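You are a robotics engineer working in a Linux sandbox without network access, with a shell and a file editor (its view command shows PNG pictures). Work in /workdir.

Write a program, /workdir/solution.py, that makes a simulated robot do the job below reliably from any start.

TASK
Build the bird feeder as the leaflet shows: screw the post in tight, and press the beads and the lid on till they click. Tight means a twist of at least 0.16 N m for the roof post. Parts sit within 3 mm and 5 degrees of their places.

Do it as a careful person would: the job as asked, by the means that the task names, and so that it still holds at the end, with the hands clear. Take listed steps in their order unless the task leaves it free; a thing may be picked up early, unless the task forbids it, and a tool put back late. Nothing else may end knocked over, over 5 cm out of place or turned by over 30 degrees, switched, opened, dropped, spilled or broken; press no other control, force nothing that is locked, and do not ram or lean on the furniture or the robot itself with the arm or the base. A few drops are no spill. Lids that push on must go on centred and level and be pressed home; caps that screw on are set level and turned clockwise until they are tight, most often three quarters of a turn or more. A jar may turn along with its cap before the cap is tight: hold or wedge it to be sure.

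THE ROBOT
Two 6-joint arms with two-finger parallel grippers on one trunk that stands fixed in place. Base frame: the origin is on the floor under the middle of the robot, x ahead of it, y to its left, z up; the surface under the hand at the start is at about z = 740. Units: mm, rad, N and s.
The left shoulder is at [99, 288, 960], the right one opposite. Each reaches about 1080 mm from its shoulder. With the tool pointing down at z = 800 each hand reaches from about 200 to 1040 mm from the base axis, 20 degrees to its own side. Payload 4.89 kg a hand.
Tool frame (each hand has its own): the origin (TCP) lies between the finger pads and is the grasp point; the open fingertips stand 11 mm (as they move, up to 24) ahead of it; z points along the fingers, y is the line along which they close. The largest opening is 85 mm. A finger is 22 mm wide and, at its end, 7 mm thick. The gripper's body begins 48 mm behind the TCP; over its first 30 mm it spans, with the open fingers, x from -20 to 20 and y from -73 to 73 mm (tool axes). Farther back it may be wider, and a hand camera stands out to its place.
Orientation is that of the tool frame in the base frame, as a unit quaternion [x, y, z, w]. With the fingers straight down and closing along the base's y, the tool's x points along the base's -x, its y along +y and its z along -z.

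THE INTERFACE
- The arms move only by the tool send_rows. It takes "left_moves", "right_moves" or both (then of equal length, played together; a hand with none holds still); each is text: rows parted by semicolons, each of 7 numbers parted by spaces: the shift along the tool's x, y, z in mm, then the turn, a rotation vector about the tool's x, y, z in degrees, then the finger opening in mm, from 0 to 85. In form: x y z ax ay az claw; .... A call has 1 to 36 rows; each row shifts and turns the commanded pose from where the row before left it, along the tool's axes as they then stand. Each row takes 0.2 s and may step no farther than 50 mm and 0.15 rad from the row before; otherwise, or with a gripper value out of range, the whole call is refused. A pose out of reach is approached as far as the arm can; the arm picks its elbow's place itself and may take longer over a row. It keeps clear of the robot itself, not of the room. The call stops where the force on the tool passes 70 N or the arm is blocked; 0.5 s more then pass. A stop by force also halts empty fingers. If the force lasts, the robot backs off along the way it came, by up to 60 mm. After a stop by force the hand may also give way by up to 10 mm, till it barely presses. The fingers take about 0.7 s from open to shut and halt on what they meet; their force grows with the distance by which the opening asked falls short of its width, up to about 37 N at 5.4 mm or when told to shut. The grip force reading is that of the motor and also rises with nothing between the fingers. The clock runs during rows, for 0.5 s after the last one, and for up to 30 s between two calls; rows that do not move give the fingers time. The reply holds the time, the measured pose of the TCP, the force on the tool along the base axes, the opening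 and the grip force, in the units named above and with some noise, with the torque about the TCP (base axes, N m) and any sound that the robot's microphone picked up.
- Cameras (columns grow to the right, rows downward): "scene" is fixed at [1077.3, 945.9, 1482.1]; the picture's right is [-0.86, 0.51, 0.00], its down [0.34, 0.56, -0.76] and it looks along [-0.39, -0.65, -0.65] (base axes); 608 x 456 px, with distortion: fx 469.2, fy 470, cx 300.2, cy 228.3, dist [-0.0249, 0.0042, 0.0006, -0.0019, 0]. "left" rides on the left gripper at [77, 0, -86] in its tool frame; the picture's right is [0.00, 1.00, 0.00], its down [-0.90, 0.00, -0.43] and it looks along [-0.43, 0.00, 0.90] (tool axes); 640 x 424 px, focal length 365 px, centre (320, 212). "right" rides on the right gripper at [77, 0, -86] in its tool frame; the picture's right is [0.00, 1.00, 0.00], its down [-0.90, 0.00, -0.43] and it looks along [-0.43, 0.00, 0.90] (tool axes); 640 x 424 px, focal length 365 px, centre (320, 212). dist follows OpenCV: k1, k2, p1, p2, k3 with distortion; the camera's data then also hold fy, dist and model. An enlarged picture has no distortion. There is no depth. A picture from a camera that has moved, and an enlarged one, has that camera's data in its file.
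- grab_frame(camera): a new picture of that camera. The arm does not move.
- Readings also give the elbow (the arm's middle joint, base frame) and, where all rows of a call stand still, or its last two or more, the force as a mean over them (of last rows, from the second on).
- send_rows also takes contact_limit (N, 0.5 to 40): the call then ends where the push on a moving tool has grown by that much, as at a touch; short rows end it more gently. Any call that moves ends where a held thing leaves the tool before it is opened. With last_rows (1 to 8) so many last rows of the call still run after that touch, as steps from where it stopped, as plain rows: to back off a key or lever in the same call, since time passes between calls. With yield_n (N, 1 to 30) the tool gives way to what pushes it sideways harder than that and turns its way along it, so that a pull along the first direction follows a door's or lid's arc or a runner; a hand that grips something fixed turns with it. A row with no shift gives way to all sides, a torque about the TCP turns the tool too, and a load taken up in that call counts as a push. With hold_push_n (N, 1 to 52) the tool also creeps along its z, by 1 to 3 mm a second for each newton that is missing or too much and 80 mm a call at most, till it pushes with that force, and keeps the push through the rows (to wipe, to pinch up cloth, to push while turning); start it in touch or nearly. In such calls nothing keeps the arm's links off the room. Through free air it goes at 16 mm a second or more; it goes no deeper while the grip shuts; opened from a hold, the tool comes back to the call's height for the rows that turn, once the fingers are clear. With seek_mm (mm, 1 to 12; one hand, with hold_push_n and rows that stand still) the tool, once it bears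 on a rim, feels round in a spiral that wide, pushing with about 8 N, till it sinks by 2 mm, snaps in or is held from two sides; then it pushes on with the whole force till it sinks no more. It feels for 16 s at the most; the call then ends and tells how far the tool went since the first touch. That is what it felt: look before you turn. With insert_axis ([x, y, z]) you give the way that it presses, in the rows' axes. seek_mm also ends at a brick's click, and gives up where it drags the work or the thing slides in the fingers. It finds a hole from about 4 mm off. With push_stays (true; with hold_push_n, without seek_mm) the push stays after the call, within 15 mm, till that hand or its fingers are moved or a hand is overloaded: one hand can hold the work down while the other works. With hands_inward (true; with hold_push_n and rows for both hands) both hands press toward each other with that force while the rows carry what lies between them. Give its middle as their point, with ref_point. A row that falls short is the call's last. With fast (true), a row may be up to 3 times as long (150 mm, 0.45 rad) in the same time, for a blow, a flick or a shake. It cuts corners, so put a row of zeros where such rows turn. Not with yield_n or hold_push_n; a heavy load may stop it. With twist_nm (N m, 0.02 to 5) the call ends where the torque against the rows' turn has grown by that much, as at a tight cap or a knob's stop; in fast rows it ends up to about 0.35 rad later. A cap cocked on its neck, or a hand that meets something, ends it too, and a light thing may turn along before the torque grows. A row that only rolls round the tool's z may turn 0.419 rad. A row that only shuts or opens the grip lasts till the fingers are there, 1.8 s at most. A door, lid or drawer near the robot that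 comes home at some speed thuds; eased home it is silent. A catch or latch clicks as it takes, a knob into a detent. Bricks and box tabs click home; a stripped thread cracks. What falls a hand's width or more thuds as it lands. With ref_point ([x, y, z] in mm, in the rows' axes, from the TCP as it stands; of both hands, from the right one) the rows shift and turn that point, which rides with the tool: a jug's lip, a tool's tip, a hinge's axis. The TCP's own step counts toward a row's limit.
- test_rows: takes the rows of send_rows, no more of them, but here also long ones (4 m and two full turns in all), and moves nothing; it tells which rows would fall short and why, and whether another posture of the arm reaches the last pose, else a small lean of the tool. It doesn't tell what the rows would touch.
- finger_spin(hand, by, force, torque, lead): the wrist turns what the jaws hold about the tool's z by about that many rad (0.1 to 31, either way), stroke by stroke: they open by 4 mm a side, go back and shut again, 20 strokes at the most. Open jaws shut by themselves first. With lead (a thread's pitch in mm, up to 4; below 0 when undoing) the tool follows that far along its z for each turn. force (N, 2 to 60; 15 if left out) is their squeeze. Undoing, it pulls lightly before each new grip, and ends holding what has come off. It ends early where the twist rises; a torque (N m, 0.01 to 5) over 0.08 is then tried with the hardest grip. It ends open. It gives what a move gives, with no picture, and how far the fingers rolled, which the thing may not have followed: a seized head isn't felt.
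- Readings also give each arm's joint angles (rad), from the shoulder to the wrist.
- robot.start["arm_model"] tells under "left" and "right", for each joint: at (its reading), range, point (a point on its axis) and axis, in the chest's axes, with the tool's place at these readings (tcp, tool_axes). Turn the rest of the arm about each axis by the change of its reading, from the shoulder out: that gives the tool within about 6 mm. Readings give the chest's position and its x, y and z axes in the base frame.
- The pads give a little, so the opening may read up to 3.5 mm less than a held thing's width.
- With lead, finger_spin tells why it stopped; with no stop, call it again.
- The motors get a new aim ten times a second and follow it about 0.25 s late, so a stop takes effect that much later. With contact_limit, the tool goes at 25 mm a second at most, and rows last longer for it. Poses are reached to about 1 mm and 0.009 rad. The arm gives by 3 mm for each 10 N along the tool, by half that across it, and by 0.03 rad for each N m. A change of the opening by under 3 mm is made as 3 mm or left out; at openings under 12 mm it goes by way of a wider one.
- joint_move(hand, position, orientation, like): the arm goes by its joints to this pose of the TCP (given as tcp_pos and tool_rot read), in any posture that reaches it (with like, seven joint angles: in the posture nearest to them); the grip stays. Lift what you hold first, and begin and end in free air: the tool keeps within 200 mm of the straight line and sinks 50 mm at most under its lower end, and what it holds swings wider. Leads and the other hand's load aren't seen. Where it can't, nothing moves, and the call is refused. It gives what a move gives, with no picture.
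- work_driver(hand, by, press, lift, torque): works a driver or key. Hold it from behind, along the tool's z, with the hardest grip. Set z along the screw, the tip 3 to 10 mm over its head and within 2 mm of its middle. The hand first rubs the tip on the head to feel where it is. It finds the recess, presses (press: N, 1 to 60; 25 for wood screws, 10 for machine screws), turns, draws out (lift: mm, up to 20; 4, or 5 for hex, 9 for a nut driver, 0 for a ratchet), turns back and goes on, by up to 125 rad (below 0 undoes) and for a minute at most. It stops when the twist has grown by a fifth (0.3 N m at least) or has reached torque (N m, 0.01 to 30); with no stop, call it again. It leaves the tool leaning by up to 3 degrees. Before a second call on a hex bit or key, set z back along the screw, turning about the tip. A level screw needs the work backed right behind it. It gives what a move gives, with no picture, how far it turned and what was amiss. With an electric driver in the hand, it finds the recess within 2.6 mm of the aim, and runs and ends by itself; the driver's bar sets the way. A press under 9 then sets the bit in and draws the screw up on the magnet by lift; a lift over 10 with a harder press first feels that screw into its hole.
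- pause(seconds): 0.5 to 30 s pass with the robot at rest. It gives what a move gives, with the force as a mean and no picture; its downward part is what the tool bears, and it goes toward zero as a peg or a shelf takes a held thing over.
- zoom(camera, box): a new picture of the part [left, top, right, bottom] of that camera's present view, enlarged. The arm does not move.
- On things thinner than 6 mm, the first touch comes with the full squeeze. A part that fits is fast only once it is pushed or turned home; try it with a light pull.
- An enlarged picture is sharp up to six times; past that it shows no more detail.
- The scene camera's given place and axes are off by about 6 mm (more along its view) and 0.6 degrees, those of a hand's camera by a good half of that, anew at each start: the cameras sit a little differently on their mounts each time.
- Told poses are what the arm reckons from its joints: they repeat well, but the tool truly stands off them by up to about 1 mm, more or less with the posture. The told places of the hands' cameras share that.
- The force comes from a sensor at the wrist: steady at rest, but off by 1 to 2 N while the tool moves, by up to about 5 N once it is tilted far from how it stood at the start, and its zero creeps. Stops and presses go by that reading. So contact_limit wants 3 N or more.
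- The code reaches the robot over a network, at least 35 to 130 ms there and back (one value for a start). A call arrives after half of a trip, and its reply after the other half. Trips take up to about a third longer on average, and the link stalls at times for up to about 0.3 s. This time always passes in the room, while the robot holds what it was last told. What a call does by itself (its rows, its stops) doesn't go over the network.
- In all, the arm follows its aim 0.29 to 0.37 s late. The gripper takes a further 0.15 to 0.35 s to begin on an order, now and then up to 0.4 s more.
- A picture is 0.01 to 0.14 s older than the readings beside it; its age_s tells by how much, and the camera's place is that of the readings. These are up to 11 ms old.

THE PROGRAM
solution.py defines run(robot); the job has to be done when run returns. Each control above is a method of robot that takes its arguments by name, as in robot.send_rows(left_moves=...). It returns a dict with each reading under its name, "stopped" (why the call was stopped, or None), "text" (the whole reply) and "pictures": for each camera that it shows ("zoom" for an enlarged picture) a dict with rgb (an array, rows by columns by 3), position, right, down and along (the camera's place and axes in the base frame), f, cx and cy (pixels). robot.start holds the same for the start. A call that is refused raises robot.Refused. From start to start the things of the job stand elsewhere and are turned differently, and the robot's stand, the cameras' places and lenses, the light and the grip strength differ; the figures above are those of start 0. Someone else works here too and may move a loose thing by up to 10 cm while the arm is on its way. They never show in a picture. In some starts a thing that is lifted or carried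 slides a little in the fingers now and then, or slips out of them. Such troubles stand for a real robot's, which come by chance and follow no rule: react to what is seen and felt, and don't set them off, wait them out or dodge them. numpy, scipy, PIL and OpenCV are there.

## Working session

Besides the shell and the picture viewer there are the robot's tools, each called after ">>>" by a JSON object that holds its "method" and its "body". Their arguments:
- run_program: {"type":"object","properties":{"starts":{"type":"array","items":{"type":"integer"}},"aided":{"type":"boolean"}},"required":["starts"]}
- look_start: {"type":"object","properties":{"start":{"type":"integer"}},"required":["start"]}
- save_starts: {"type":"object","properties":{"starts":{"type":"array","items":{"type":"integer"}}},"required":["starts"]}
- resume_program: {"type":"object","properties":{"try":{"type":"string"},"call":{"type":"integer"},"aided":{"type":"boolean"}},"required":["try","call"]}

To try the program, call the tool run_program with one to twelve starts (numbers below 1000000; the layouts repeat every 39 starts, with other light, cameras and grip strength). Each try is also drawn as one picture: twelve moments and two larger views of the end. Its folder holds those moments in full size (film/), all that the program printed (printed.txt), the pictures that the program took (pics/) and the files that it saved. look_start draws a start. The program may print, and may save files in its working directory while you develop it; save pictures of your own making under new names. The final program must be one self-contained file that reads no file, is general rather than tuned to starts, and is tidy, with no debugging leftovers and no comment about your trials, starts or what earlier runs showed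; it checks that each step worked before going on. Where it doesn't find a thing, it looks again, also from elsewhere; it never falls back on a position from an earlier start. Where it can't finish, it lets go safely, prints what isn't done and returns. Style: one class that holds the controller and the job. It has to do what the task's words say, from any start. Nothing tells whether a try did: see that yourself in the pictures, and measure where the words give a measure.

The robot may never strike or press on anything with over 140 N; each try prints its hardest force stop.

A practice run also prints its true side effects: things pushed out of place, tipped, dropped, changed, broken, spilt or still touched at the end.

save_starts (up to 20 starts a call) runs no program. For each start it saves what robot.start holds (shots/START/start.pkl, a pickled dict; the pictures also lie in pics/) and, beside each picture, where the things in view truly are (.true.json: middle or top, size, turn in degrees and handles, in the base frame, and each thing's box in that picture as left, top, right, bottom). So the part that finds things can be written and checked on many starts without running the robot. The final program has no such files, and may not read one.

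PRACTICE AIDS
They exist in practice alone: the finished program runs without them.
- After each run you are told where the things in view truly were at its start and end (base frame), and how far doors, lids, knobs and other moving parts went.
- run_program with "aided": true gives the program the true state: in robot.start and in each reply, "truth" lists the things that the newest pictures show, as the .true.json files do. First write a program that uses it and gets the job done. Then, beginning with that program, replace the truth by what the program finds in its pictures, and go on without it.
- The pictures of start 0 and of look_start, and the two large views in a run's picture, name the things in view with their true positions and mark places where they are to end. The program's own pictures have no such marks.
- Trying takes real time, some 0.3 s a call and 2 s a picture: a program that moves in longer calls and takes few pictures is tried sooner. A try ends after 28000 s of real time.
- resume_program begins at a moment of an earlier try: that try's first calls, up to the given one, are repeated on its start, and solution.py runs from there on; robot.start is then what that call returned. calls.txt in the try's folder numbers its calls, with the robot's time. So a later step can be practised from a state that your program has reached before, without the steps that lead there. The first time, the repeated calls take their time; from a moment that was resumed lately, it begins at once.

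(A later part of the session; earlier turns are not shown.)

```bash
cd /workdir; cut -c1-250 runs/013_start17/log.txt
```

```text
shut t 205.6 p [651.1, 204.2, 863.1] F [0.4, -0.6, 0.0] T [0.08, 0.07, -0.03] op 0.0 g 25.9 stop None []
down 856.8 t 207.2 p [651.2, 204.2, 856.8] F [-1.4, 0.5, 11.2] T [-0.01, 0.08, 0.0] op 0.0 g 22.0 stop None []
down 856.6 t 208.6 p [651.7, 204.6, 856.6] F [-2.3, -0.6, 14.0] T [-0.05, 0.1, -0.01] op 0.0 g 21.9 stop None []
down 856.5 t 209.9 p [651.5, 204.4, 856.5] F [-1.3, 0.5, 16.0] T [-0.04, 0.1, 0.0] op 0.0 g 22.0 stop None []
down 856.5 t 211.3 p [651.6, 204.4, 856.5] F [-1.3, 0.3, 15.7] T [-0.02, 0.08, -0.01] op 0.0 g 21.6 stop None []
down 855.6 t 212.6 p [651.4, 204.6, 855.6] F [-3.8, 1.3, 18.8] T [-0.01, 0.18, 0.0] op 0.0 g 21.7 stop None ['heard: snap']
down 855.6 t 213.9 p [651.5, 204.6, 855.6] F [-1.8, 1.1, 20.6] T [0.0, 0.15, 0.0] op 0.0 g 22.6 stop None []
down 855.5 t 215.3 p [651.6, 204.6, 855.5] F [-2.1, 1.2, 22.7] T [0.02, 0.17, 0.0] op 0.0 g 22.1 stop None []
down 855.5 t 216.7 p [651.8, 204.6, 855.5] F [-2.6, 1.3, 24.9] T [0.01, 0.18, 0.0] op 0.0 g 22.4 stop None []
down 855.4 t 218.0 p [652.1, 204.4, 855.4] F [-3.3, 1.6, 27.4] T [0.0, 0.2, 0.0] op 0.0 g 22.0 stop None []
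down 855.4 t 219.4 p [652.3, 204.4, 855.4] F [-3.7, 1.5, 29.6] T [0.04, 0.19, 0.0] op 0.0 g 22.1 stop None []
down 855.4 t 220.7 p [652.5, 204.4, 855.4] F [-3.3, 1.7, 29.5] T [0.02, 0.15, 0.0] op 0.0 g 22.5 stop None []
down 855.5 t 222.1 p [652.4, 204.6, 855.5] F [-2.4, 1.5, 33.4] T [0.03, 0.13, -0.01] op 0.0 g 21.9 stop None []
down 855.5 t 223.4 p [652.3, 204.4, 855.5] F [-2.3, 1.3, 33.5] T [-0.01, 0.16, -0.01] op 0.0 g 21.7 stop None []
down 855.5 t 224.7 p [652.4, 204.4, 855.5] F [-2.4, 1.6, 35.5] T [0.03, 0.16, -0.01] op 0.0 g 21.6 stop None []
down 855.5 t 226.1 p [652.5, 204.5, 855.5] F [-2.7, 1.7, 37.8] T [0.03, 0.19, -0.01] op 0.0 g 21.5 stop None []
down 855.5 t 227.4 p [652.5, 204.3, 855.5] F [-3.8, 1.5, 40.2] T [0.02, 0.19, -0.03] op 0.0 g 21.6 stop None []
time: 227.4
left_tcp_pos: [652.5, 204.3, 855.5]
left_tool_rot: [0.423, 0.906, 0.005, 0.002]
left_ft_force: [-3.8, 1.5, 40.2]
left_mean force: [-3.64, 1.72, 40.04]
left_torque: [0.02, 0.19, -0.03]
left_opening: 0.0
left_grasp_force: 21.6
left_joint angles: [0.138, 0.499, 0.0, 1.721, 2.227, 1.578, -0.737]
left_elbow: [261.1, 384.9, 1332.9]
right_tcp_pos: [544.7, -129.2, 1024.8]
right_tool_rot: [-0.001, 1.0, 0.0, 0.0]
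right_ft_force: [-0.3, -0.3, -0.5]
right_mean force: [-0.05, -0.14, -0.72]
right_torque: [0.04, -0.03, 0.0]
right_opening: 85.3
right_grasp_force: 0.0
right_joint angles: [0.302, 0.176, 0.0, 1.684, 1.861, 1.571, 0.3]
right_elbow: [128.9, -391.2, 1377.9]
left joints allow a turn about the tool's z of: [2.269, -3.665]
chest position: [-0.8, -0.2, 960.0]
chest axes: [[1.0, 0.0, 0.001], [0.0, 1.0, 0.0002], [-0.001, -0.0002, 1.0]]
['stopped', 'text', 'time', 'left_tcp_pos', 'left_tool_rot', 'left_ft_force', 'left_mean force', 'left_torque', 'left_opening', 'left_grasp_force', 'left_joint angles', 'left_elbow', 'right_tcp_pos', 'right_tool_rot', 'right_ft_force', 'right_mean fo
[('feeder board', [753.0, 215.0, 780.0], -141.0, 0), ('roof post', [753.0, 215.0, 826.0], 89.0, 0), ('wooden bead', [652.0, 204.0, 821.0], -54.0, 0)]
lid grip t 239.7 p [953.8, 356.1, 788.6] F [0.7, -0.2, 0.6] T [0.06, 0.05, -0.02] op 29.7 g 31.9 stop None []
over t 246.5 p [751.6, 216.5, 951.0] F [0.5, -0.3, -0.8] T [0.04, 0.07, 0.0] op 29.7 g 31.8 stop None []
down 136.3 t 248.0 p [751.8, 216.4, 942.3] F [0.5, 0.1, -0.5] T [-0.03, 0.09, -0.01] op 29.7 g 31.5 stop None []
down 135.1 t 249.3 p [751.6, 216.4, 941.1] F [0.4, 0.0, -0.7] T [-0.03, 0.07, -0.01] op 29.7 g 31.5 stop None []
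down 134.1 t 250.7 p [751.9, 216.4, 940.1] F [1.3, -0.3, 0.4] T [-0.03, 0.05, -0.01] op 29.7 g 31.5 stop None []
down 131.3 t 252.0 p [751.9, 216.3, 937.3] F [1.1, -0.3, -1.0] T [-0.01, 0.04, 0.01] op 29.7 g 31.8 stop None []
down 129.7 t 253.4 p [752.2, 216.5, 935.7] F [0.6, 0.0, -0.9] T [-0.03, 0.03, 0.0] op 29.7 g 31.3 stop None []
down 128.4 t 254.7 p [752.2, 216.4, 934.4] F [0.6, 0.1, -0.7] T [-0.05, 0.0, 0.0] op 29.7 g 31.7 stop None []
down 127.2 t 256.1 p [752.2, 216.2, 933.2] F [0.5, -0.3, -0.2] T [-0.02, 0.05, -0.01] op 29.7 g 32.2 stop None []
down 127.1 t 257.4 p [752.3, 216.2, 933.1] F [0.5, -0.1, 3.1] T [-0.03, 0.08, 0.0] op 29.7 g 31.8 stop None []
down 127.1 t 258.8 p [752.3, 216.1, 933.1] F [0.2, 0.2, 4.9] T [-0.05, 0.09, -0.01] op 29.7 g 31.7 stop None []
down 127.0 t 260.1 p [752.4, 216.1, 933.0] F [-0.1, 0.1, 9.0] T [-0.02, 0.17, -0.01] op 29.7 g 31.5 stop None []
down 127.0 t 261.5 p [752.5, 216.0, 933.0] F [-0.3, 0.2, 10.8] T [-0.01, 0.17, 0.0] op 29.7 g 31.9 stop None []
down 126.9 t 262.8 p [752.4, 216.0, 932.9] F [0.6, 0.1, 14.5] T [0.0, 0.19, -0.01] op 29.7 g 31.8 stop None []
down 126.9 t 264.2 p [752.6, 215.8, 932.9] F [-0.1, 0.2, 16.3] T [0.0, 0.15, 0.01] op 29.7 g 31.6 stop None []
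down 125.8 t 265.5 p [752.8, 215.9, 931.8] F [-0.7, 0.7, 18.3] T [0.01, 0.03, 0.0] op 29.7 g 31.6 stop None ['heard: snap']
down 125.8 t 266.9 p [752.9, 215.9, 931.8] F [-1.3, 0.8, 20.1] T [-0.03, 0.04, 0.0] op 29.7 g 31.7 stop None []
down 125.5 t 268.2 p [753.0, 216.0, 931.5] F [-1.9, 1.1, 23.5] T [-0.05, 0.0, 0.01] op 29.7 g 31.8 stop None []
down 124.1 t 269.6 p [752.9, 215.8, 930.1] F [-1.4, 1.0, 23.6] T [-0.04, 0.05, 0.02] op 29.7 g 31.6 stop None []
down 123.1 t 270.9 p [753.1, 216.0, 929.1] F [-1.3, 1.0, 23.7] T [-0.07, 0.07, 0.02] op 29.7 g 31.7 stop None []
down 122.4 t 272.2 p [753.2, 215.9, 928.4] F [-1.5, 0.9, 25.9] T [-0.05, 0.15, 0.02] op 29.7 g 31.7 stop None []
down 122.4 t 273.6 p [753.2, 215.9, 928.4] F [-1.9, 1.3, 27.6] T [-0.08, 0.17, 0.02] op 29.7 g 31.7 stop None []
down 122.4 t 275.0 p [753.3, 215.9, 928.4] F [-2.3, 1.4, 31.4] T [-0.05, 0.23, 0.02] op 29.7 g 31.5 stop None []
down 122.4 t 276.3 p [753.3, 215.9, 928.4] F [-2.9, 1.5, 33.5] T [-0.06, 0.23, 0.01] op 29.7 g 31.8 stop None []
down 122.3 t 277.7 p [753.2, 215.9, 928.3] F [-0.9, 1.1, 37.2] T [-0.02, 0.24, 0.01] op 29.7 g 32.3 stop None []
down 122.3 t 279.0 p [753.4, 215.9, 928.3] F [-3.6, 1.9, 39.4] T [-0.07, 0.26, 0.01] op 29.7 g 31.7 stop None []
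down 122.3 t 280.4 p [753.2, 215.8, 928.3] F [-1.6, 1.6, 42.9] T [-0.06, 0.31, 0.01] op 29.7 g 32.1 stop None []
time: 280.4
left_tcp_pos: [753.2, 215.8, 928.3]
left_tool_rot: [0.173, 0.985, 0.001, 0.007]
left_ft_force: [-1.6, 1.6, 42.9]
left_mean force: [-1.88, 1.52, 42.87]
left_torque: [-0.06, 0.31, 0.01]
left_opening: 29.7
left_grasp_force: 32.1
left_joint angles: [0.099, 0.606, 0.0, 1.333, 1.953, 1.571, -0.248]
left_elbow: [299.9, 389.0, 1309.3]
right_tcp_pos: [544.5, -129.0, 1025.1]
right_tool_rot: [-0.001, 1.0, 0.0, 0.001]
right_ft_force: [-0.5, -0.1, -0.4]
right_mean force: [-0.51, -0.13, -0.37]
right_torque: [0.02, -0.08, -0.01]
right_opening: 85.3
right_grasp_force: 0.0
right_joint angles: [0.302, 0.176, 0.0, 1.684, 1.861, 1.571, 0.3]
right_elbow: [128.9, -391.2, 1377.9]
left joints allow a turn about the tool's z of: [2.793, -3.316]
chest position: [-1.0, -0.1, 959.9]
chest axes: [[1.0, 0.0, 0.0011], [0.0, 1.0, 0.0003], [-0.0011, -0.0003, 1.0]]
[('roof post', [753.0, 215.0, 826.0], 89.0, 0), ('pot lid', [753.0, 215.0, 907.0], -134.0, 0)]
```

```bash
mkdir -p /workdir/src && cd /workdir/src && cat > p1_geometry.py <<'EOF'
"""Builds the bird feeder: post, cups, spools, long rails, short rails, beads, lid.

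Lengths are in mm. A pose is a 4 x 4 matrix in the base frame. A part's own frame has its
origin in the middle of its underside, z up, and x along its length.
"""
from functools import lru_cache
from itertools import combinations, product
from types import SimpleNamespace

import cv2
import numpy as np
from scipy.optimize import least_squares
from scipy.spatial import ConvexHull
from scipy.spatial.transform import Rotation

DEG = np.pi / 180
TABLE = 740.0
MIRROR = {"left": np.array([1.0, 1.0, 1.0]), "right": np.array([1.0, -1.0, 1.0])}

# The left arm; the right one is its mirror image.
ARM_BASE = np.array([60.0, 420.0, 960.0])
UPPER_ARM, FOREARM, WRIST_SIDE, WRIST_LINK, TOOL_LENGTH = 425.0, 392.0, 134.0, 100.0, 242.0
JOINT_LOW = np.array([-2.8, -1.5, 0.3, -1.0, 0.4, -2.95])
JOINT_HIGH = np.array([2.8, 1.85, 2.75, 4.6, 2.75, 2.95])
CAMERA_PLACE = np.array([77.0, 0.0, -86.0])
CAMERA_AXES = np.array([[0.0, -0.903, -0.429], [1.0, 0.0, 0.0], [0.0, -0.429, 0.903]])

# Turned parts: (radius, height) from the foot up, and the corners that show as rings.
PROFILES = {
    "post": ([(0, 0), (16, 0), (16, 8), (10, 16), (9, 30), (12.5, 60), (14, 85), (14, 108),
              (10, 118), (10, 125), (4.7, 125), (4.7, 133), (3, 135), (0, 135)], (10,)),
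    "cup": ([(0, 0), (15.5, 0), (17, 1.5), (17, 9), (14, 12), (21, 21), (23.7, 36), (23.7, 41),
             (24, 46), (21.8, 46), (0, 46)], (6, 7)),
    "spool": ([(0, 0), (13, 0), (13, 3), (12.2, 5), (12.2, 24), (13, 25), (13, 28), (3.6, 28),
               (0, 28)], (6, 7)),
    "bead": ([(0, 0), (7.5, 0), (10, 3.6), (11, 8), (11, 14), (9, 19), (4, 21.7), (0, 22)], ()),
    "lid": ([(0, 0), (85.5, 0), (85.5, 2.3), (83.5, 4), (60, 13.5), (35, 20), (12.9, 23), (9, 28),
             (15, 36), (15, 45), (11, 48), (0, 48)], ()),
}
BOXES = {"board": (210, 150, 18), "long rail": (202, 18, 12), "short rail": (142, 18, 12)}
RAIL_HOLES = {"long rail": 85.0, "short rail": 55.0}
DOWELS = [(85.0, 55.0), (-85.0, 55.0), (-85.0, -55.0), (85.0, -55.0)]
POCKETS = [(46.5, 0.0), (-46.5, 0.0)]
BOARD_TOP, DOWEL_TOP, STUD_TOP = 18.0, 80.0, 30.0
LEAFLET_WIDTH, LEAFLET_HEIGHT, LEAFLET_LEAN = 434.0, 266.0, 30 * DEG


# ---------------------------------------------------------------- poses and the arm

def frame(x=0.0, y=0.0, z=0.0, rx=0.0, ry=0.0, rz=0.0):
    """The pose with this shift and this rotation vector."""
    pose = np.eye(4)
    pose[:3, :3] = cv2.Rodrigues(np.array([rx, ry, rz], float))[0]
    pose[:3, 3] = x, y, z
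    return pose


def apply(pose, points):
    return points @ pose[:3, :3].T + pose[:3, 3]


def inverse(pose):
    return np.linalg.inv(pose)


def raised(pose, by):
    return frame(z=by) @ pose


def turn_of(pose):
    return Rotation.from_matrix(pose[:3, :3]).as_rotvec()


def distance(a, b):
    """How far apart two poses are on the plan."""
    return np.hypot(*(a[:2, 3] - b[:2, 3]))


def tilt(pose):
    return np.arccos(np.clip(pose[2, 2], -1, 1))


def unit(vectors):
    return vectors / (np.linalg.norm(vectors, axis=-1, keepdims=True) + 1e-12)


def pointing(place, yaw=0.0, lean=0.0):
    """A tool that points down and faces along yaw, its fingers leaning forward by lean."""
    return frame(*place, rz=yaw) @ frame(ry=np.pi - lean)


def between(start, end, count):
    """Poses along the straight line after start and up to end."""
    shift, turn = end[:3, 3] - start[:3, 3], turn_of(inverse(start) @ end)
    return [frame(*shift * k) @ start @ frame(0, 0, 0, *turn * k)
            for k in np.arange(1, count + 1) / count]


def joints_for(hand, tool):
    """The joint angles for a tool pose, or None where it is out of easy reach."""
    x, z, place = (tool[:3, i] * MIRROR[hand] for i in (0, 2, 3))
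    wrist = place - TOOL_LENGTH * z - ARM_BASE
    radius = np.hypot(wrist[0], wrist[1])
    if radius < 1.3 * WRIST_SIDE:
        return None
    heading = np.arctan2(wrist[1], wrist[0]) + np.arcsin(WRIST_SIDE / radius)
    ahead = np.array([np.cos(heading), np.sin(heading), 0.0])
    pitch = np.arctan2(z @ ahead, -z[2])
    link = ahead * np.cos(pitch) + [0, 0, np.sin(pitch)]
    end = wrist - WRIST_LINK * link
    out, up = end @ ahead, end[2]
    bend = (out**2 + up**2 - UPPER_ARM**2 - FOREARM**2) / (2 * UPPER_ARM * FOREARM)
    if abs(bend) > 1:
        return None
    elbow = np.arccos(bend)
    shoulder = np.arctan2(out, up) - np.arctan2(FOREARM * np.sin(elbow), UPPER_ARM + FOREARM * bend)
    swing = np.arccos(np.clip(z[0] * ahead[1] - z[1] * ahead[0], -1, 1))
    roll = np.arctan2(np.linalg.det([z, link, x]), -link @ x)
    joints = np.array([-heading, shoulder, elbow, shoulder + elbow + pitch, swing, roll])
    return joints if np.all((joints > JOINT_LOW) & (joints < JOINT_HIGH)) else None


def arm_at(hand, joints):
    """The tool pose at these joint angles, and points along the forearm and the wrist."""
    heading, shoulder, elbow, wrist, swing, roll = joints * [-1, 1, 1, 1, 1, 1]
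    ahead = np.array([np.cos(heading), np.sin(heading), 0.0])
    side, up = np.array([-ahead[1], ahead[0], 0.0]), np.array([0.0, 0.0, 1.0])
    slope, pitch = shoulder + elbow, wrist - shoulder - elbow
    middle = ARM_BASE + UPPER_ARM * (np.sin(shoulder) * ahead + np.cos(shoulder) * up)
    end = middle + FOREARM * (np.sin(slope) * ahead + np.cos(slope) * up)
    link = np.cos(pitch) * ahead + np.sin(pitch) * up
    centre = end - WRIST_SIDE * side + WRIST_LINK * link
    z = np.sin(swing) * (np.sin(pitch) * ahead - np.cos(pitch) * up) - np.cos(swing) * side
    x = np.sin(roll) * np.cross(z, link) - np.cos(roll) * link
    x, z, place = np.array([x, z, centre + TOOL_LENGTH * z]) * MIRROR[hand]
    tool = np.eye(4)
    tool[:3] = np.column_stack([x, np.cross(z, x), z, place])
    spine = [(middle + end) / 2, (middle + 3 * end) / 4, end, end - WRIST_SIDE / 2 * side,
             end - WRIST_SIDE * side, centre]
    return tool, np.array(spine) * MIRROR[hand]


# ---------------------------------------------------------------- shapes

def block(xs, ys, zs):
    return np.array(list(product(xs, ys, zs)), float)


def turned(profile, x=0.0, y=0.0, sides=12):
    angles = np.arange(sides) * 2 * np.pi / sides
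    return np.array([(x + r * np.cos(a), y + r * np.sin(a), z) for r, z in profile for a in angles])


def fingertip(opening):
    """How far the fingertips stand ahead of the TCP."""
    return np.sqrt(57.15**2 - (opening / 2 - 5.1) ** 2) - 32.85


@lru_cache(None)
def pieces(kind, opening=0):
    """A thing, or the gripper at some opening, as the corners of convex pieces."""
    if kind == "gripper":
        half, tip = opening / 2, fingertip(opening)
        pad = [(half, tip), (half + 7, tip), (half + 14, tip - 38), (half, tip - 38)]
        links = [(half, tip - 38), (half + 14, tip - 32), (half + 32, tip - 48),
                 (62 + opening / 8, -62), (62 + opening / 8, -90), (8, -90)]
        fingers = [np.array([(x, side * y, z) for y, z in shape for x in (-width, width)])
                   for shape, width in ((pad, 11), (links, 20)) for side in (1, -1)]
        return fingers + [block((-20, 20), (-38, 38), (-100, -48)),
                          block((-52, -30), (-14, 14), (-122, -87)),
                          block((64, 102), (-22, 22), (-118, -78)),
                          turned([(40, -200), (40, -100)])]
    if kind == "leaflet":
        back, half = LEAFLET_HEIGHT * np.tan(LEAFLET_LEAN), LEAFLET_WIDTH / 2
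        return [np.array([(x, y, z) for y in (-half, half)
                          for x, z in ((0, 0), (back, LEAFLET_HEIGHT), (back + 20, 0))])]
    if kind in BOXES:
        length, width, height = BOXES[kind]
        found = [block((-length / 2, length / 2), (-width / 2, width / 2), (0, height))]
        if kind == "board":
            found += [turned([(3.2, BOARD_TOP), (3.2, DOWEL_TOP)], *dowel, 6) for dowel in DOWELS]
        return found
    profile = PROFILES[kind][0]
    cuts = {"post": (1, 4, 9, 12), "lid": (1, 6, 10)}.get(kind, (1, len(profile) - 2))
    return [turned(profile[a:b + 1], sides=24 if kind == "lid" else 12)
            for a, b in zip(cuts, cuts[1:])]


def faces(corners):
    """The outward planes (normal, offset) round a convex piece."""
    return np.unique(ConvexHull(corners).equations.round(5), axis=0)


@lru_cache(None)
def hulls(kind, opening=0):
    return [faces(piece) for piece in pieces(kind, opening)]


@lru_cache(None)
def skin(kind, opening=0):
    """Points spread over the surface of a thing or of the gripper."""
    found = []
    for piece in pieces(kind, opening):
        points = [piece]
        for triangle in piece[ConvexHull(piece).simplices]:
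            n = int(np.ptp(triangle, axis=0).max() / 6) + 1
            points.append([np.array([i, j, n - i - j]) @ triangle / n
                           for i in range(n + 1) for j in range(n + 1 - i)])
        points = np.vstack(points)
        cell = np.clip(np.ptp(piece, axis=0).max() / 7, 5, 12)
        found.append(points[np.unique(np.floor(points / cell), axis=0, return_index=True)[1]])
    return np.vstack(found)


def columns(kind, pose):
    """A thing's pieces drawn down to the table: what is clear of them may rise straight up."""
    found = []
    for piece in pieces(kind):
        corners = apply(pose, piece)
        corners = np.vstack([corners, corners * [1, 1, 0] + [0, 0, TABLE - 50]])
        found.append((corners.min(0), corners.max(0), faces(corners)))
    return found


def clearance(points, obstacles, enough):
    """The least distance from the points to the obstacles, counted up to enough."""
    low, high = points.min(0) - enough, points.max(0) + enough
    for first, last, planes in obstacles:
        if (first < high).all() and (last > low).all():
            near = points[((points > first - enough) & (points < last + enough)).all(1)]
            if len(near):
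                enough = min(enough, (near @ planes[:, :3].T + planes[:, 3]).max(1).min())
    return enough


def shaded(points, eye, solids, margin):
    """Which of the points lie behind one of the convex solids, grown by margin."""
    hidden = np.zeros(len(points), bool)
    for planes in solids:
        at_eye = planes[:, :3] @ eye + planes[:, 3] - margin
        change = (points - eye) @ planes[:, :3].T + 1e-9
        crossing = -at_eye / change
        enters = np.where(change < 0, crossing, 0).max(1)
        leaves = np.where(change > 0, crossing, 1).min(1)
        hidden |= np.maximum(enters, 0) < np.minimum(leaves, 1)
    return hidden
EOF
cat > /workdir/dev/t_geo.py <<'EOF'
import sys,time,pickle; sys.path.insert(0,'/workdir/src')
from p1_geometry import *
for s in (0,14):
    st=pickle.load(open(f'/workdir/shots/{s}/start.pkl','rb'))
    for h in MIRROR:
        T=frame(*st[h+'_tcp_pos'],*Rotation.from_quat(st[h+'_tool_rot']).as_rotvec())
        q=joints_for(h,T); print(q.round(3),st[h+'_joint angles'],abs(arm_at(h,q)[0]-T).max())
rng=np.random.default_rng(0)
for i in range(5):
    for h in MIRROR:
        T=pointing([600,100*MIRROR[h][1],800],rng.uniform(-2,2),rng.uniform(-.7,.7)); q=joints_for(h,T)
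        print(None if q is None else abs(arm_at(h,q)[0]-T).max(),end=' ')
print()
t=time.time(); print({k:len(skin(k)) for k in [*PROFILES,*BOXES]},len(skin('gripper',30)),time.time()-t)
t=time.time()
for i in range(1000): joints_for('left',T)
print(time.time()-t)
import cv2
pics=pickle.load(open('/workdir/runs/008_start17/pics.pkl','rb'))
print([(i,p['tag'],p['cam'],round(p['f']),p.get('opening')) for i,p in enumerate(pics)])
EOF
python3 /workdir/dev/t_geo.py
```

```text
[-0.289  0.076  1.778  1.852  1.571 -0.289] [-0.288, 0.077, 0.0, 1.777, 1.852, 1.571, -0.288] 5.684341886080802e-14
[0.353 0.212 1.558 1.771 1.569 0.351] [0.353, 0.213, 0.0, 1.557, 1.77, 1.569, 0.353] 1.1368683772161603e-13
[0.248 0.231 1.612 1.843 1.571 0.248] [0.248, 0.23, 0.0, 1.613, 1.843, 1.571, 0.248] 2.2737367544323206e-13
[-0.29   0.086  1.623  1.711  1.572 -0.292] [-0.29, 0.086, 0.0, 1.621, 1.71, 1.573, -0.291] 5.684341886080802e-14
2.2737367544323206e-13 2.2737367544323206e-13 2.2737367544323206e-13 1.1368683772161603e-13 2.2737367544323206e-13 2.2737367544323206e-13 1.1368683772161603e-13 2.2737367544323206e-13 2.2737367544323206e-13 1.1368683772161603e-13 
{'post': 251, 'cup': 204, 'spool': 144, 'bead': 54, 'lid': 436, 'board': 568, 'long rail': 72, 'short rail': 48} 1344 0.18570756912231445
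0.034445762634277344
[(0, 'gripper', 'right', 454, 85.3), (1, 'gripper', 'right', 451, 85.3), (2, 'gripper', 'right', 454, 85.3), (3, 'gripper', 'right', 450, 85.3), (4, 'bead above', 'left', 365, 40.0), (5, 'bead held', 'left', 365, 21.6), (6, 'bead held', 'left', 973, 21.6), (7, 'bead', 'right', 2162, 85.3), (8, 'bead', 'right', 2148, 85.3), (9, 'spool above', 'left', 365, 44.8), (10, 'spool held', 'left', 365, 25.7), (11, 'spool held', 'left', 973, 25.7), (12, 'spool', 'right', 2148, 85.3), (13, 'spool', 'right', 2148, 85.3), (14, 'cup above', 'left', 365, 65.6), (15, 'cup held', 'left', 365, 47.5), (16, 'cup held', 'left', 973, 47.5), (17, 'cup', 'right', 1588, 85.3), (18, 'cup', 'right', 1562, 85.3), (19, 'post above', 'left', 365, 50.5), (20, 'post held', 'left', 365, 27.5), (21, 'post held', 'left', 973, 27.5), (22, 'post', 'right', 793, 85.3), (23, 'post', 'right', 783, 85.3)]
```

```bash
cd /workdir; cat > solution.py <<'EOF'
import sys,pickle; sys.path.insert(0,'/workdir/src')
from p1_geometry import *
def run(robot):
    now=dict(robot.start); pics=[]
    def tool(h): return frame(*now[h+'_tcp_pos'],*Rotation.from_quat(now[h+'_tool_rot']).as_rotvec())
    def go(h,goal):
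        last=tool(h); rows=[]
        n=int(max(np.linalg.norm(goal[:3,3]-last[:3,3])/40,np.linalg.norm(turn_of(inverse(last)@goal))/.13))+1
        for p in between(last,goal,n)+[goal]:
            d=inverse(last)@p; last=p
            rows.append(' '.join('%.3f'%v for v in (*d[:3,3],*turn_of(d)/DEG,85)))
        now.update(robot.send_rows(**{h+'_moves':';'.join(rows)}))
    def shot(h):
        r=robot.grab_frame(camera=h); p=dict(r['pictures'][h]); p.update(hand=h,tool=tool(h),opening=now[h+'_opening']); pics.append(p)
    for h in MIRROR:
        p=tool(h)[:3,3].copy(); p[2]=1120; m=MIRROR[h][1]
        for dx,yaw,lean in ((0,-50,0),(0,50,0),(0,0,0),(-150,0,-15)):
            go(h,pointing(p+[dx,0,0],yaw*DEG,lean*DEG)); shot(h)
        go(h,pointing([330,400*m,1120],-.2*m))
    pickle.dump(pics,open('pics.pkl','wb'))
EOF
```

```text
(no output)
```

>>> {"method": "run_program", "body": {"starts": [1,3,13,14]}}

```text
start 1: the program ran to its end; ended at 25 s after 18 calls; force stops 0; side effects: none; picture: runs/014_start1/film.png
truly, at the start (base frame, mm): feeder board middle [685.0, 145.0, 780.0], turned -135.0 degrees; seed cup middle [692.0, 357.0, 763.0], turned -167.0 degrees; seed cup middle [848.0, 458.0, 763.0], turned -149.0 degrees; thread spool middle [808.0, 89.0, 754.0], turned 112.0 degrees; thread spool middle [597.0, 237.0, 754.0], turned -118.0 degrees; thread spool middle [410.0, -67.0, 754.0], turned -177.0 degrees; thread spool middle [508.0, 226.0, 754.0], turned 124.0 degrees; long rail middle [567.0, 13.0, 746.0], turned -38.0 degrees; long rail middle [541.0, -40.0, 746.0], turned -46.0 degrees; short rail middle [433.0, 3.0, 746.0], turned 136.0 degrees; short rail middle [564.0, -190.0, 746.0], turned -59.0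 degrees; roof post middle [528.0, 274.0, 807.0], turned 48.0 degrees; wooden bead middle [873.0, 177.0, 751.0], turned 39.0 degrees; wooden bead middle [445.0, 112.0, 751.0], turned 105.0 degrees; wooden bead middle [848.0, 228.0, 751.0], turned -153.0 degrees; wooden bead middle [322.0, 57.0, 751.0], turned -155.0 degrees
truly, at the end (base frame, mm): feeder board middle [685.0, 145.0, 780.0], turned -135.0 degrees; seed cup middle [692.0, 357.0, 763.0], turned -167.0 degrees; seed cup middle [848.0, 458.0, 763.0], turned -149.0 degrees; thread spool middle [808.0, 89.0, 754.0], turned 112.0 degrees; thread spool middle [597.0, 237.0, 754.0], turned -118.0 degrees; thread spool middle [410.0, -67.0, 754.0], turned -177.0 degrees; thread spool middle [508.0, 226.0, 754.0], turned 124.0 degrees; long rail middle [567.0, 13.0, 746.0], turned -38.0 degrees; long rail middle [541.0, -40.0, 746.0], turned -46.0 degrees; short rail middle [433.0, 3.0, 746.0], turned 136.0 degrees; short rail middle [564.0, -190.0, 746.0], turned -59.0 degrees; roof post middle [528.0, 274.0, 807.0], turned 48.0 degrees; wooden bead middle [873.0, 177.0, 751.0], turned 39.0 degrees; wooden bead middle [445.0, 112.0, 751.0], turned 105.0 degrees; wooden bead middle [848.0, 228.0, 751.0], turned -153.0 degrees; wooden bead middle [322.0, 57.0, 751.0], turned -155.0 degrees

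start 3: the program ran to its end; ended at 27 s after 18 calls; force stops 0; side effects: none; picture: runs/014_start3/film.png
truly, at the start (base frame, mm): feeder board middle [753.0, 216.0, 780.0], turned -135.0 degrees; seed cup middle [962.0, 463.0, 763.0], turned -106.0 degrees; seed cup middle [995.0, 555.0, 763.0], turned -22.0 degrees; thread spool middle [544.0, 293.0, 754.0], turned -56.0 degrees; thread spool middle [491.0, 98.0, 754.0], turned 44.0 degrees; thread spool middle [424.0, 129.0, 754.0], turned -46.0 degrees; thread spool middle [633.0, 314.0, 754.0], turned 84.0 degrees; long rail middle [664.0, 48.0, 746.0], turned -44.0 degrees; long rail middle [679.0, 97.0, 746.0], turned -47.0 degrees; short rail middle [630.0, -15.0, 746.0], turned 140.0 degrees; short rail middle [458.0, 16.0, 746.0], turned -27.0 degrees; roof post middle [865.0, 159.0, 754.0], turned -70.0 degrees; wooden bead middle [953.0, 307.0, 751.0], turned -32.0 degrees; wooden bead middle [664.0, 348.0, 751.0], turned 39.0 degrees; wooden bead middle [503.0, 202.0, 751.0], turned 88.0 degrees; wooden bead middle [826.0, 437.0, 751.0], turned 72.0 degrees
truly, at the end (base frame, mm): feeder board middle [753.0, 216.0, 780.0], turned -135.0 degrees; seed cup middle [962.0, 463.0, 763.0], turned -106.0 degrees; seed cup middle [995.0, 555.0, 763.0], turned -22.0 degrees; thread spool middle [544.0, 293.0, 754.0], turned -56.0 degrees; thread spool middle [491.0, 98.0, 754.0], turned 44.0 degrees; thread spool middle [424.0, 129.0, 754.0], turned -46.0 degrees; thread spool middle [633.0, 314.0, 754.0], turned 84.0 degrees; long rail middle [664.0, 48.0, 746.0], turned -44.0 degrees; long rail middle [679.0, 97.0, 746.0], turned -47.0 degrees; short rail middle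 [630.0, -15.0, 746.0], turned 140.0 degrees; short rail middle [458.0, 16.0, 746.0], turned -27.0 degrees; roof post middle [865.0, 159.0, 754.0], turned -70.0 degrees; wooden bead middle [953.0, 307.0, 751.0], turned -32.0 degrees; wooden bead middle [664.0, 348.0, 751.0], turned 39.0 degrees; wooden bead middle [503.0, 202.0, 751.0], turned 88.0 degrees; wooden bead middle [826.0, 437.0, 751.0], turned 72.0 degrees

start 13: the program ran to its end; ended at 25 s after 18 calls; force stops 0; side effects: none; picture: runs/014_start13/film.png
truly, at the start (base frame, mm): feeder board middle [662.0, 190.0, 780.0], turned -133.0 degrees; seed cup middle [767.0, 390.0, 763.0], turned -36.0 degrees; seed cup middle [844.0, 549.0, 763.0], turned 2.0 degrees; thread spool middle [550.0, 299.0, 754.0], turned -33.0 degrees; thread spool middle [305.0, 74.0, 754.0], turned -78.0 degrees; thread spool middle [459.0, 158.0, 754.0], turned -41.0 degrees; thread spool middle [451.0, -18.0, 754.0], turned -6.0 degrees; long rail middle [587.0, 78.0, 746.0], turned -45.0 degrees; long rail middle [792.0, 134.0, 746.0], turned 44.0 degrees; short rail middle [424.0, 120.0, 746.0], turned -53.0 degrees; short rail middle [542.0, -14.0, 746.0], turned -45.0 degrees; roof post middle [685.0, 504.0, 752.0], turned 63.0 degrees; wooden bead middle [765.0, 571.0, 751.0], turned -100.0 degrees; wooden bead middle [630.0, 325.0, 751.0], turned 174.0 degrees; wooden bead middle [572.0, 36.0, 751.0], turned 9.0 degrees; wooden bead middle [595.0, 418.0, 751.0], turned -74.0 degrees
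truly, at the end (base frame, mm): feeder board middle [662.0, 190.0, 780.0], turned -133.0 degrees; seed cup middle [767.0, 390.0, 763.0], turned -36.0 degrees; seed cup middle [844.0, 549.0, 763.0], turned 2.0 degrees; thread spool middle [550.0, 299.0, 754.0], turned -33.0 degrees; thread spool middle [305.0, 74.0, 754.0], turned -78.0 degrees; thread spool middle [459.0, 158.0, 754.0], turned -41.0 degrees; thread spool middle [451.0, -18.0, 754.0], turned -6.0 degrees; long rail middle [587.0, 78.0, 746.0], turned -45.0 degrees; long rail middle [792.0, 134.0, 746.0], turned 44.0 degrees; short rail middle [424.0, 120.0, 746.0], turned -53.0 degrees; short rail middle [542.0, -14.0, 746.0], turned -45.0 degrees; roof post middle [685.0, 504.0, 752.0], turned 63.0 degrees; wooden bead middle [765.0, 571.0, 751.0], turned -100.0 degrees; wooden bead middle [630.0, 325.0, 751.0], turned 174.0 degrees; wooden bead middle [572.0, 36.0, 751.0], turned 9.0 degrees; wooden bead middle [595.0, 418.0, 751.0], turned -74.0 degrees

start 14: the program ran to its end; ended at 24 s after 18 calls; force stops 0; side effects: none; picture: runs/014_start14/film.png
truly, at the start (base frame, mm): feeder board middle [894.0, -122.0, 780.0], turned -82.0 degrees; seed cup middle [648.0, -12.0, 763.0], turned -177.0 degrees; seed cup middle [695.0, 81.0, 763.0], turned -58.0 degrees; thread spool middle [741.0, -206.0, 754.0], turned -47.0 degrees; thread spool middle [887.0, -462.0, 754.0], turned 120.0 degrees; thread spool middle [740.0, -137.0, 754.0], turned 98.0 degrees; thread spool middle [823.0, -447.0, 754.0], turned 89.0 degrees; long rail middle [661.0, -314.0, 746.0], turned 91.0 degrees; long rail middle [908.0, -338.0, 746.0], turned -7.0 degrees; short rail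 middle [942.0, -398.0, 746.0], turned -4.0 degrees; short rail middle [988.0, -475.0, 746.0], turned -27.0 degrees; roof post middle [742.0, 190.0, 754.0], turned 63.0 degrees; wooden bead middle [783.0, 294.0, 751.0], turned 73.0 degrees; wooden bead middle [734.0, -338.0, 751.0], turned 24.0 degrees; wooden bead middle [769.0, -422.0, 751.0], turned 31.0 degrees; wooden bead middle [688.0, -160.0, 751.0], turned 154.0 degrees
truly, at the end (base frame, mm): feeder board middle [894.0, -122.0, 780.0], turned -82.0 degrees; seed cup middle [648.0, -12.0, 763.0], turned -177.0 degrees; seed cup middle [695.0, 81.0, 763.0], turned -58.0 degrees; thread spool middle [741.0, -206.0, 754.0], turned -47.0 degrees; thread spool middle [887.0, -462.0, 754.0], turned 120.0 degrees; thread spool middle [740.0, -137.0, 754.0], turned 98.0 degrees; thread spool middle [823.0, -447.0, 754.0], turned 89.0 degrees; long rail middle [661.0, -314.0, 746.0], turned 91.0 degrees; long rail middle [908.0, -338.0, 746.0], turned -7.0 degrees; short rail middle [942.0, -398.0, 746.0], turned -4.0 degrees; short rail middle [988.0, -475.0, 746.0], turned -27.0 degrees; roof post middle [742.0, 190.0, 754.0], turned 63.0 degrees; wooden bead middle [783.0, 294.0, 751.0], turned 73.0 degrees; wooden bead middle [734.0, -338.0, 751.0], turned 24.0 degrees; wooden bead middle [769.0, -422.0, 751.0], turned 31.0 degrees; wooden bead middle [688.0, -160.0, 751.0], turned 154.0 degrees
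```

```bash
cd /workdir; cat > dev/show.py <<'EOF'
import sys,pickle,cv2,numpy as np
def sheet(ims,out,cols=4,scale=1):
    ims=[cv2.resize(i,(int(640*scale),int(424*scale)),interpolation=cv2.INTER_AREA) for i in ims]
    while len(ims)%cols: ims.append(ims[0]*0)
    cv2.imwrite(out,np.vstack([np.hstack(ims[i:i+cols]) for i in range(0,len(ims),cols)])[...,::-1])
if __name__=='__main__':
    ims=[p['rgb'] for f in sys.argv[1:] for p in pickle.load(open(f,'rb'))]
    sheet(ims,'/workdir/tmp/a.png',4,.75)
EOF
python3 dev/show.py runs/014_start3/pics.pkl runs/014_start14/pics.pkl
```

```text
(no output)
```

View /workdir/tmp/a.png

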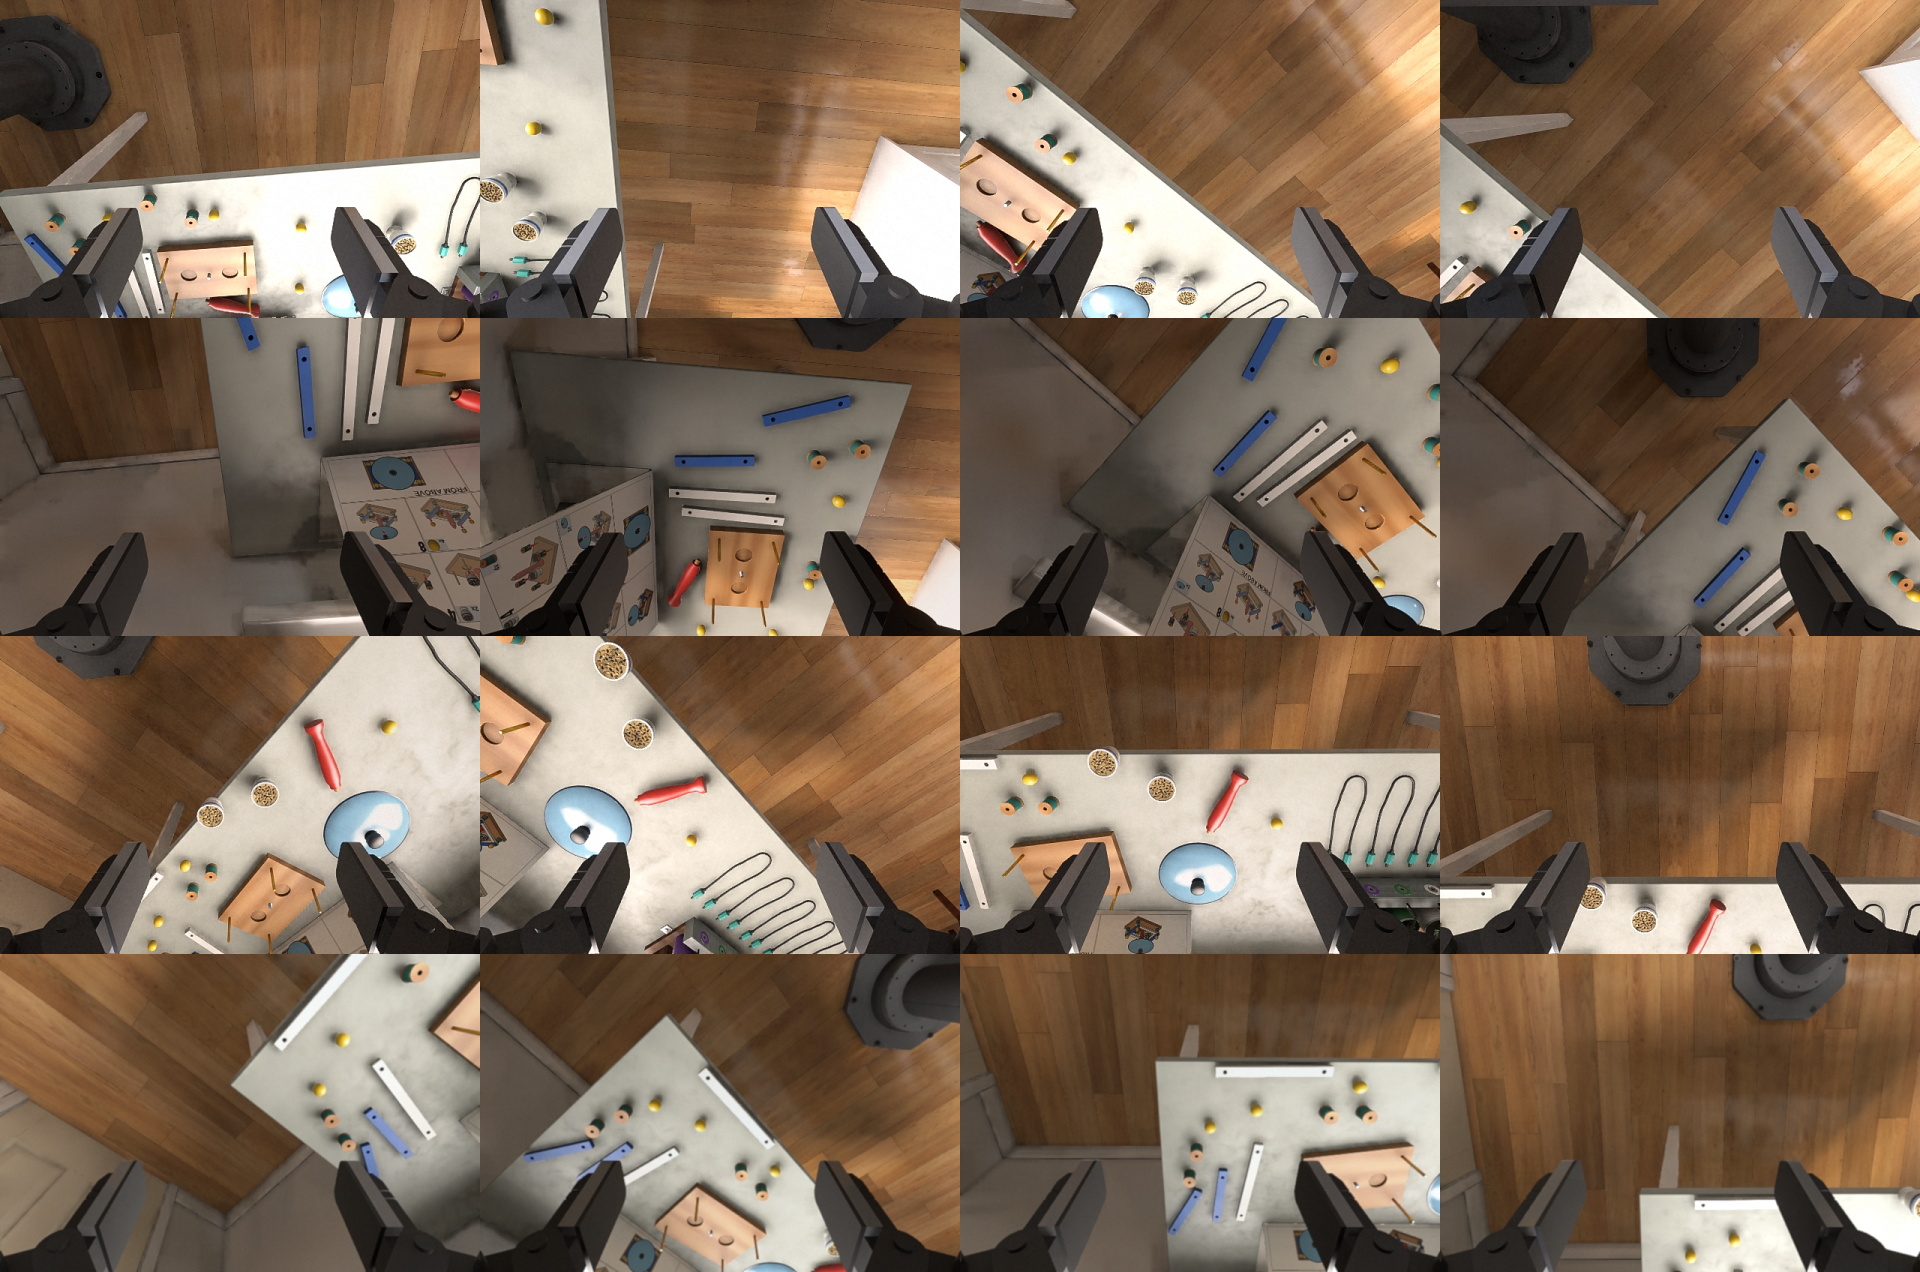

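```bash
cd /workdir; cat > dev/data.py <<'EOF'
import sys,pickle,json,glob; sys.path.insert(0,'/workdir/src')
from p1_geometry import *
NAMES={'feeder board':'board','seed cup':'cup','thread spool':'spool','long rail':'long rail','short rail':'short rail','roof post':'post','wooden bead':'bead','pot lid':'lid','leaflet':'leaflet'}
def pose_of(t):
    k=NAMES[t['name']]; c=np.array(t['centre'],float); h=t['size'][2]
    if k=='post' and t['tilt']>45:
        return frame(*c,rz=(t['yaw']-90)*DEG)@frame(ry=t['tilt']*DEG)@frame(z=-h/2)
    return frame(c[0],c[1],c[2]-h/2,rz=t['yaw']*DEG)
def truth(s):
    things={}
    for c in ('scene','left','right'):
        for t in json.load(open(f'/workdir/shots/{s}/pics/000_{c}.true.json'))['things']:
            if t['name'] in NAMES: things[(t['name'],tuple(t['centre']))]=t
    return [(NAMES[t['name']],pose_of(t)) for t in things.values()]
def start_pics(s):
    st=pickle.load(open(f'/workdir/shots/{s}/start.pkl','rb')); out=[]
    for h in MIRROR:
        p=dict(st['pictures'][h]); p.update(hand=h,tool=frame(*st[h+'_tcp_pos'],*Rotation.from_quat(st[h+'_tool_rot']).as_rotvec()),opening=85); out.append(p)
    return out
EOF
cat > dev/t_col.py <<'EOF'
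from data import *
PTS={'bead':[(0,0,11)],'post':[(0,0,90),(0,0,60)],'short rail':[(0,0,12),(30,0,12)],'long rail':[(0,0,12),(40,0,12)],'board':[(0,40,18),(0,-40,18),(70,20,18)],'cup':[(0,0,44)],'spool':[(8,0,28),(-8,0,28)],'lid':[(60,0,13),(-60,0,13),(0,60,13),(0,-60,13)]}
acc={}
for s in range(20):
    T=truth(s)
    for p in start_pics(s):
        rgb=cv2.blur(p['rgb'],(3,3)).astype(np.float32)/255; hsv=cv2.cvtColor(rgb,cv2.COLOR_RGB2HSV)
        m=(hsv[...,1]<.25)&(hsv[...,2]>.35)&(hsv[...,2]<.95); g=np.median(rgb[m]/rgb[m].mean(1,keepdims=True),0)
        hw=cv2.cvtColor((rgb/g).astype(np.float32),cv2.COLOR_RGB2HSV); acc.setdefault('gain',[]).append([*g,*g])
        C=np.stack([p['right'],p['down'],p['along']],1)
        for k,pose in T:
            if k not in PTS: continue
            P=apply(pose,np.array(PTS[k],float)); d=(P-p['position'])@C; uv=d[:,:2]/d[:,2:]*p['f']+[p['cx'],p['cy']]
            hid=shaded(apply(inverse(p['tool']),P),CAMERA_PLACE,hulls('gripper',85),5)
            for (u,v),hd in zip(uv,hid):
                if 8<u<632 and 8<v<416 and not hd: 
                    a=np.r_[hsv[int(v),int(u)],hw[int(v),int(u)]]; a[[0,3]]=(a[[0,3]]+60)%360-60; acc.setdefault(k,[]).append(a)
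np.set_printoptions(precision=2,suppress=True,linewidth=200)
for k,a in acc.items():
    a=np.array(a); print(k,len(a),*[np.percentile(a[:,i],[3,20,50,80,97]) for i in (0,1,2)]); print('      wb',*[np.percentile(a[:,i],[3,20,50,80,97]) for i in (3,4)])
EOF
cd dev; python3 t_col.py
```

```text
gain 40 [0.97 1.01 1.05 1.08 1.11] [1.   1.01 1.02 1.03 1.04] [0.88 0.9  0.93 0.98 1.  ]
      wb [0.97 1.01 1.05 1.08 1.11] [1.   1.01 1.02 1.03 1.04]
```

```bash
cd /workdir/dev; sed -i "s/hulls('gripper',85),5/hulls('gripper',85)[:5],5/" t_col.py; python3 t_col.py
```

```text
gain 40 [0.97 1.01 1.05 1.08 1.11] [1.   1.01 1.02 1.03 1.04] [0.88 0.9  0.93 0.98 1.  ]
      wb [0.97 1.01 1.05 1.08 1.11] [1.   1.01 1.02 1.03 1.04]
board 78 [24.89 26.61 28.4  30.   33.27] [0.28 0.38 0.48 0.55 0.59] [0.54 0.69 0.8  0.89 0.98]
      wb [21.55 24.32 26.79 28.22 29.24] [0.24 0.31 0.42 0.47 0.52]
cup 26 [31.18 33.75 36.62 38.71 41.91] [0.32 0.37 0.42 0.49 0.52] [0.34 0.51 0.58 0.67 0.8 ]
      wb [30.55 32.7  35.15 35.52 36.01] [0.28 0.34 0.36 0.4  0.44]
spool 109 [24.11 26.67 28.24 31.03 36.62] [0.24 0.37 0.45 0.54 0.6 ] [0.4  0.62 0.76 0.89 0.97]
      wb [22.18 24.41 26.31 28.39 32.14] [0.18 0.31 0.41 0.47 0.54]
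post 31 [0.38 3.64 4.03 4.95 6.67] [0.6  0.67 0.72 0.75 0.79] [0.37 0.47 0.75 0.79 0.93]
      wb [-0.47  0.93  1.9   3.26  5.64] [0.59 0.65 0.68 0.71 0.77]
bead 64 [42.88 44.62 46.13 47.95 51.61] [0.58 0.73 0.78 0.82 0.85] [0.52 0.73 0.86 0.96 1.  ]
      wb [44.49 45.85 47.23 48.3  54.08] [0.53 0.7  0.76 0.8  0.82]
long rail 85 [-14.4   26.    39.13  50.29 180.  ] [0.   0.02 0.1  0.13 0.18] [0.64 0.78 0.85 0.96 1.  ]
      wb [-56.42  29.68 243.93 270.63 290.77] [0.02 0.03 0.03 0.04 0.1 ]
short rail 62 [217.3  218.1  219.47 221.17 223.83] [0.36 0.49 0.57 0.6  0.66] [0.39 0.53 0.59 0.7  0.84]
      wb [219.87 220.77 221.88 222.89 224.83] [0.41 0.55 0.62 0.66 0.69]
```

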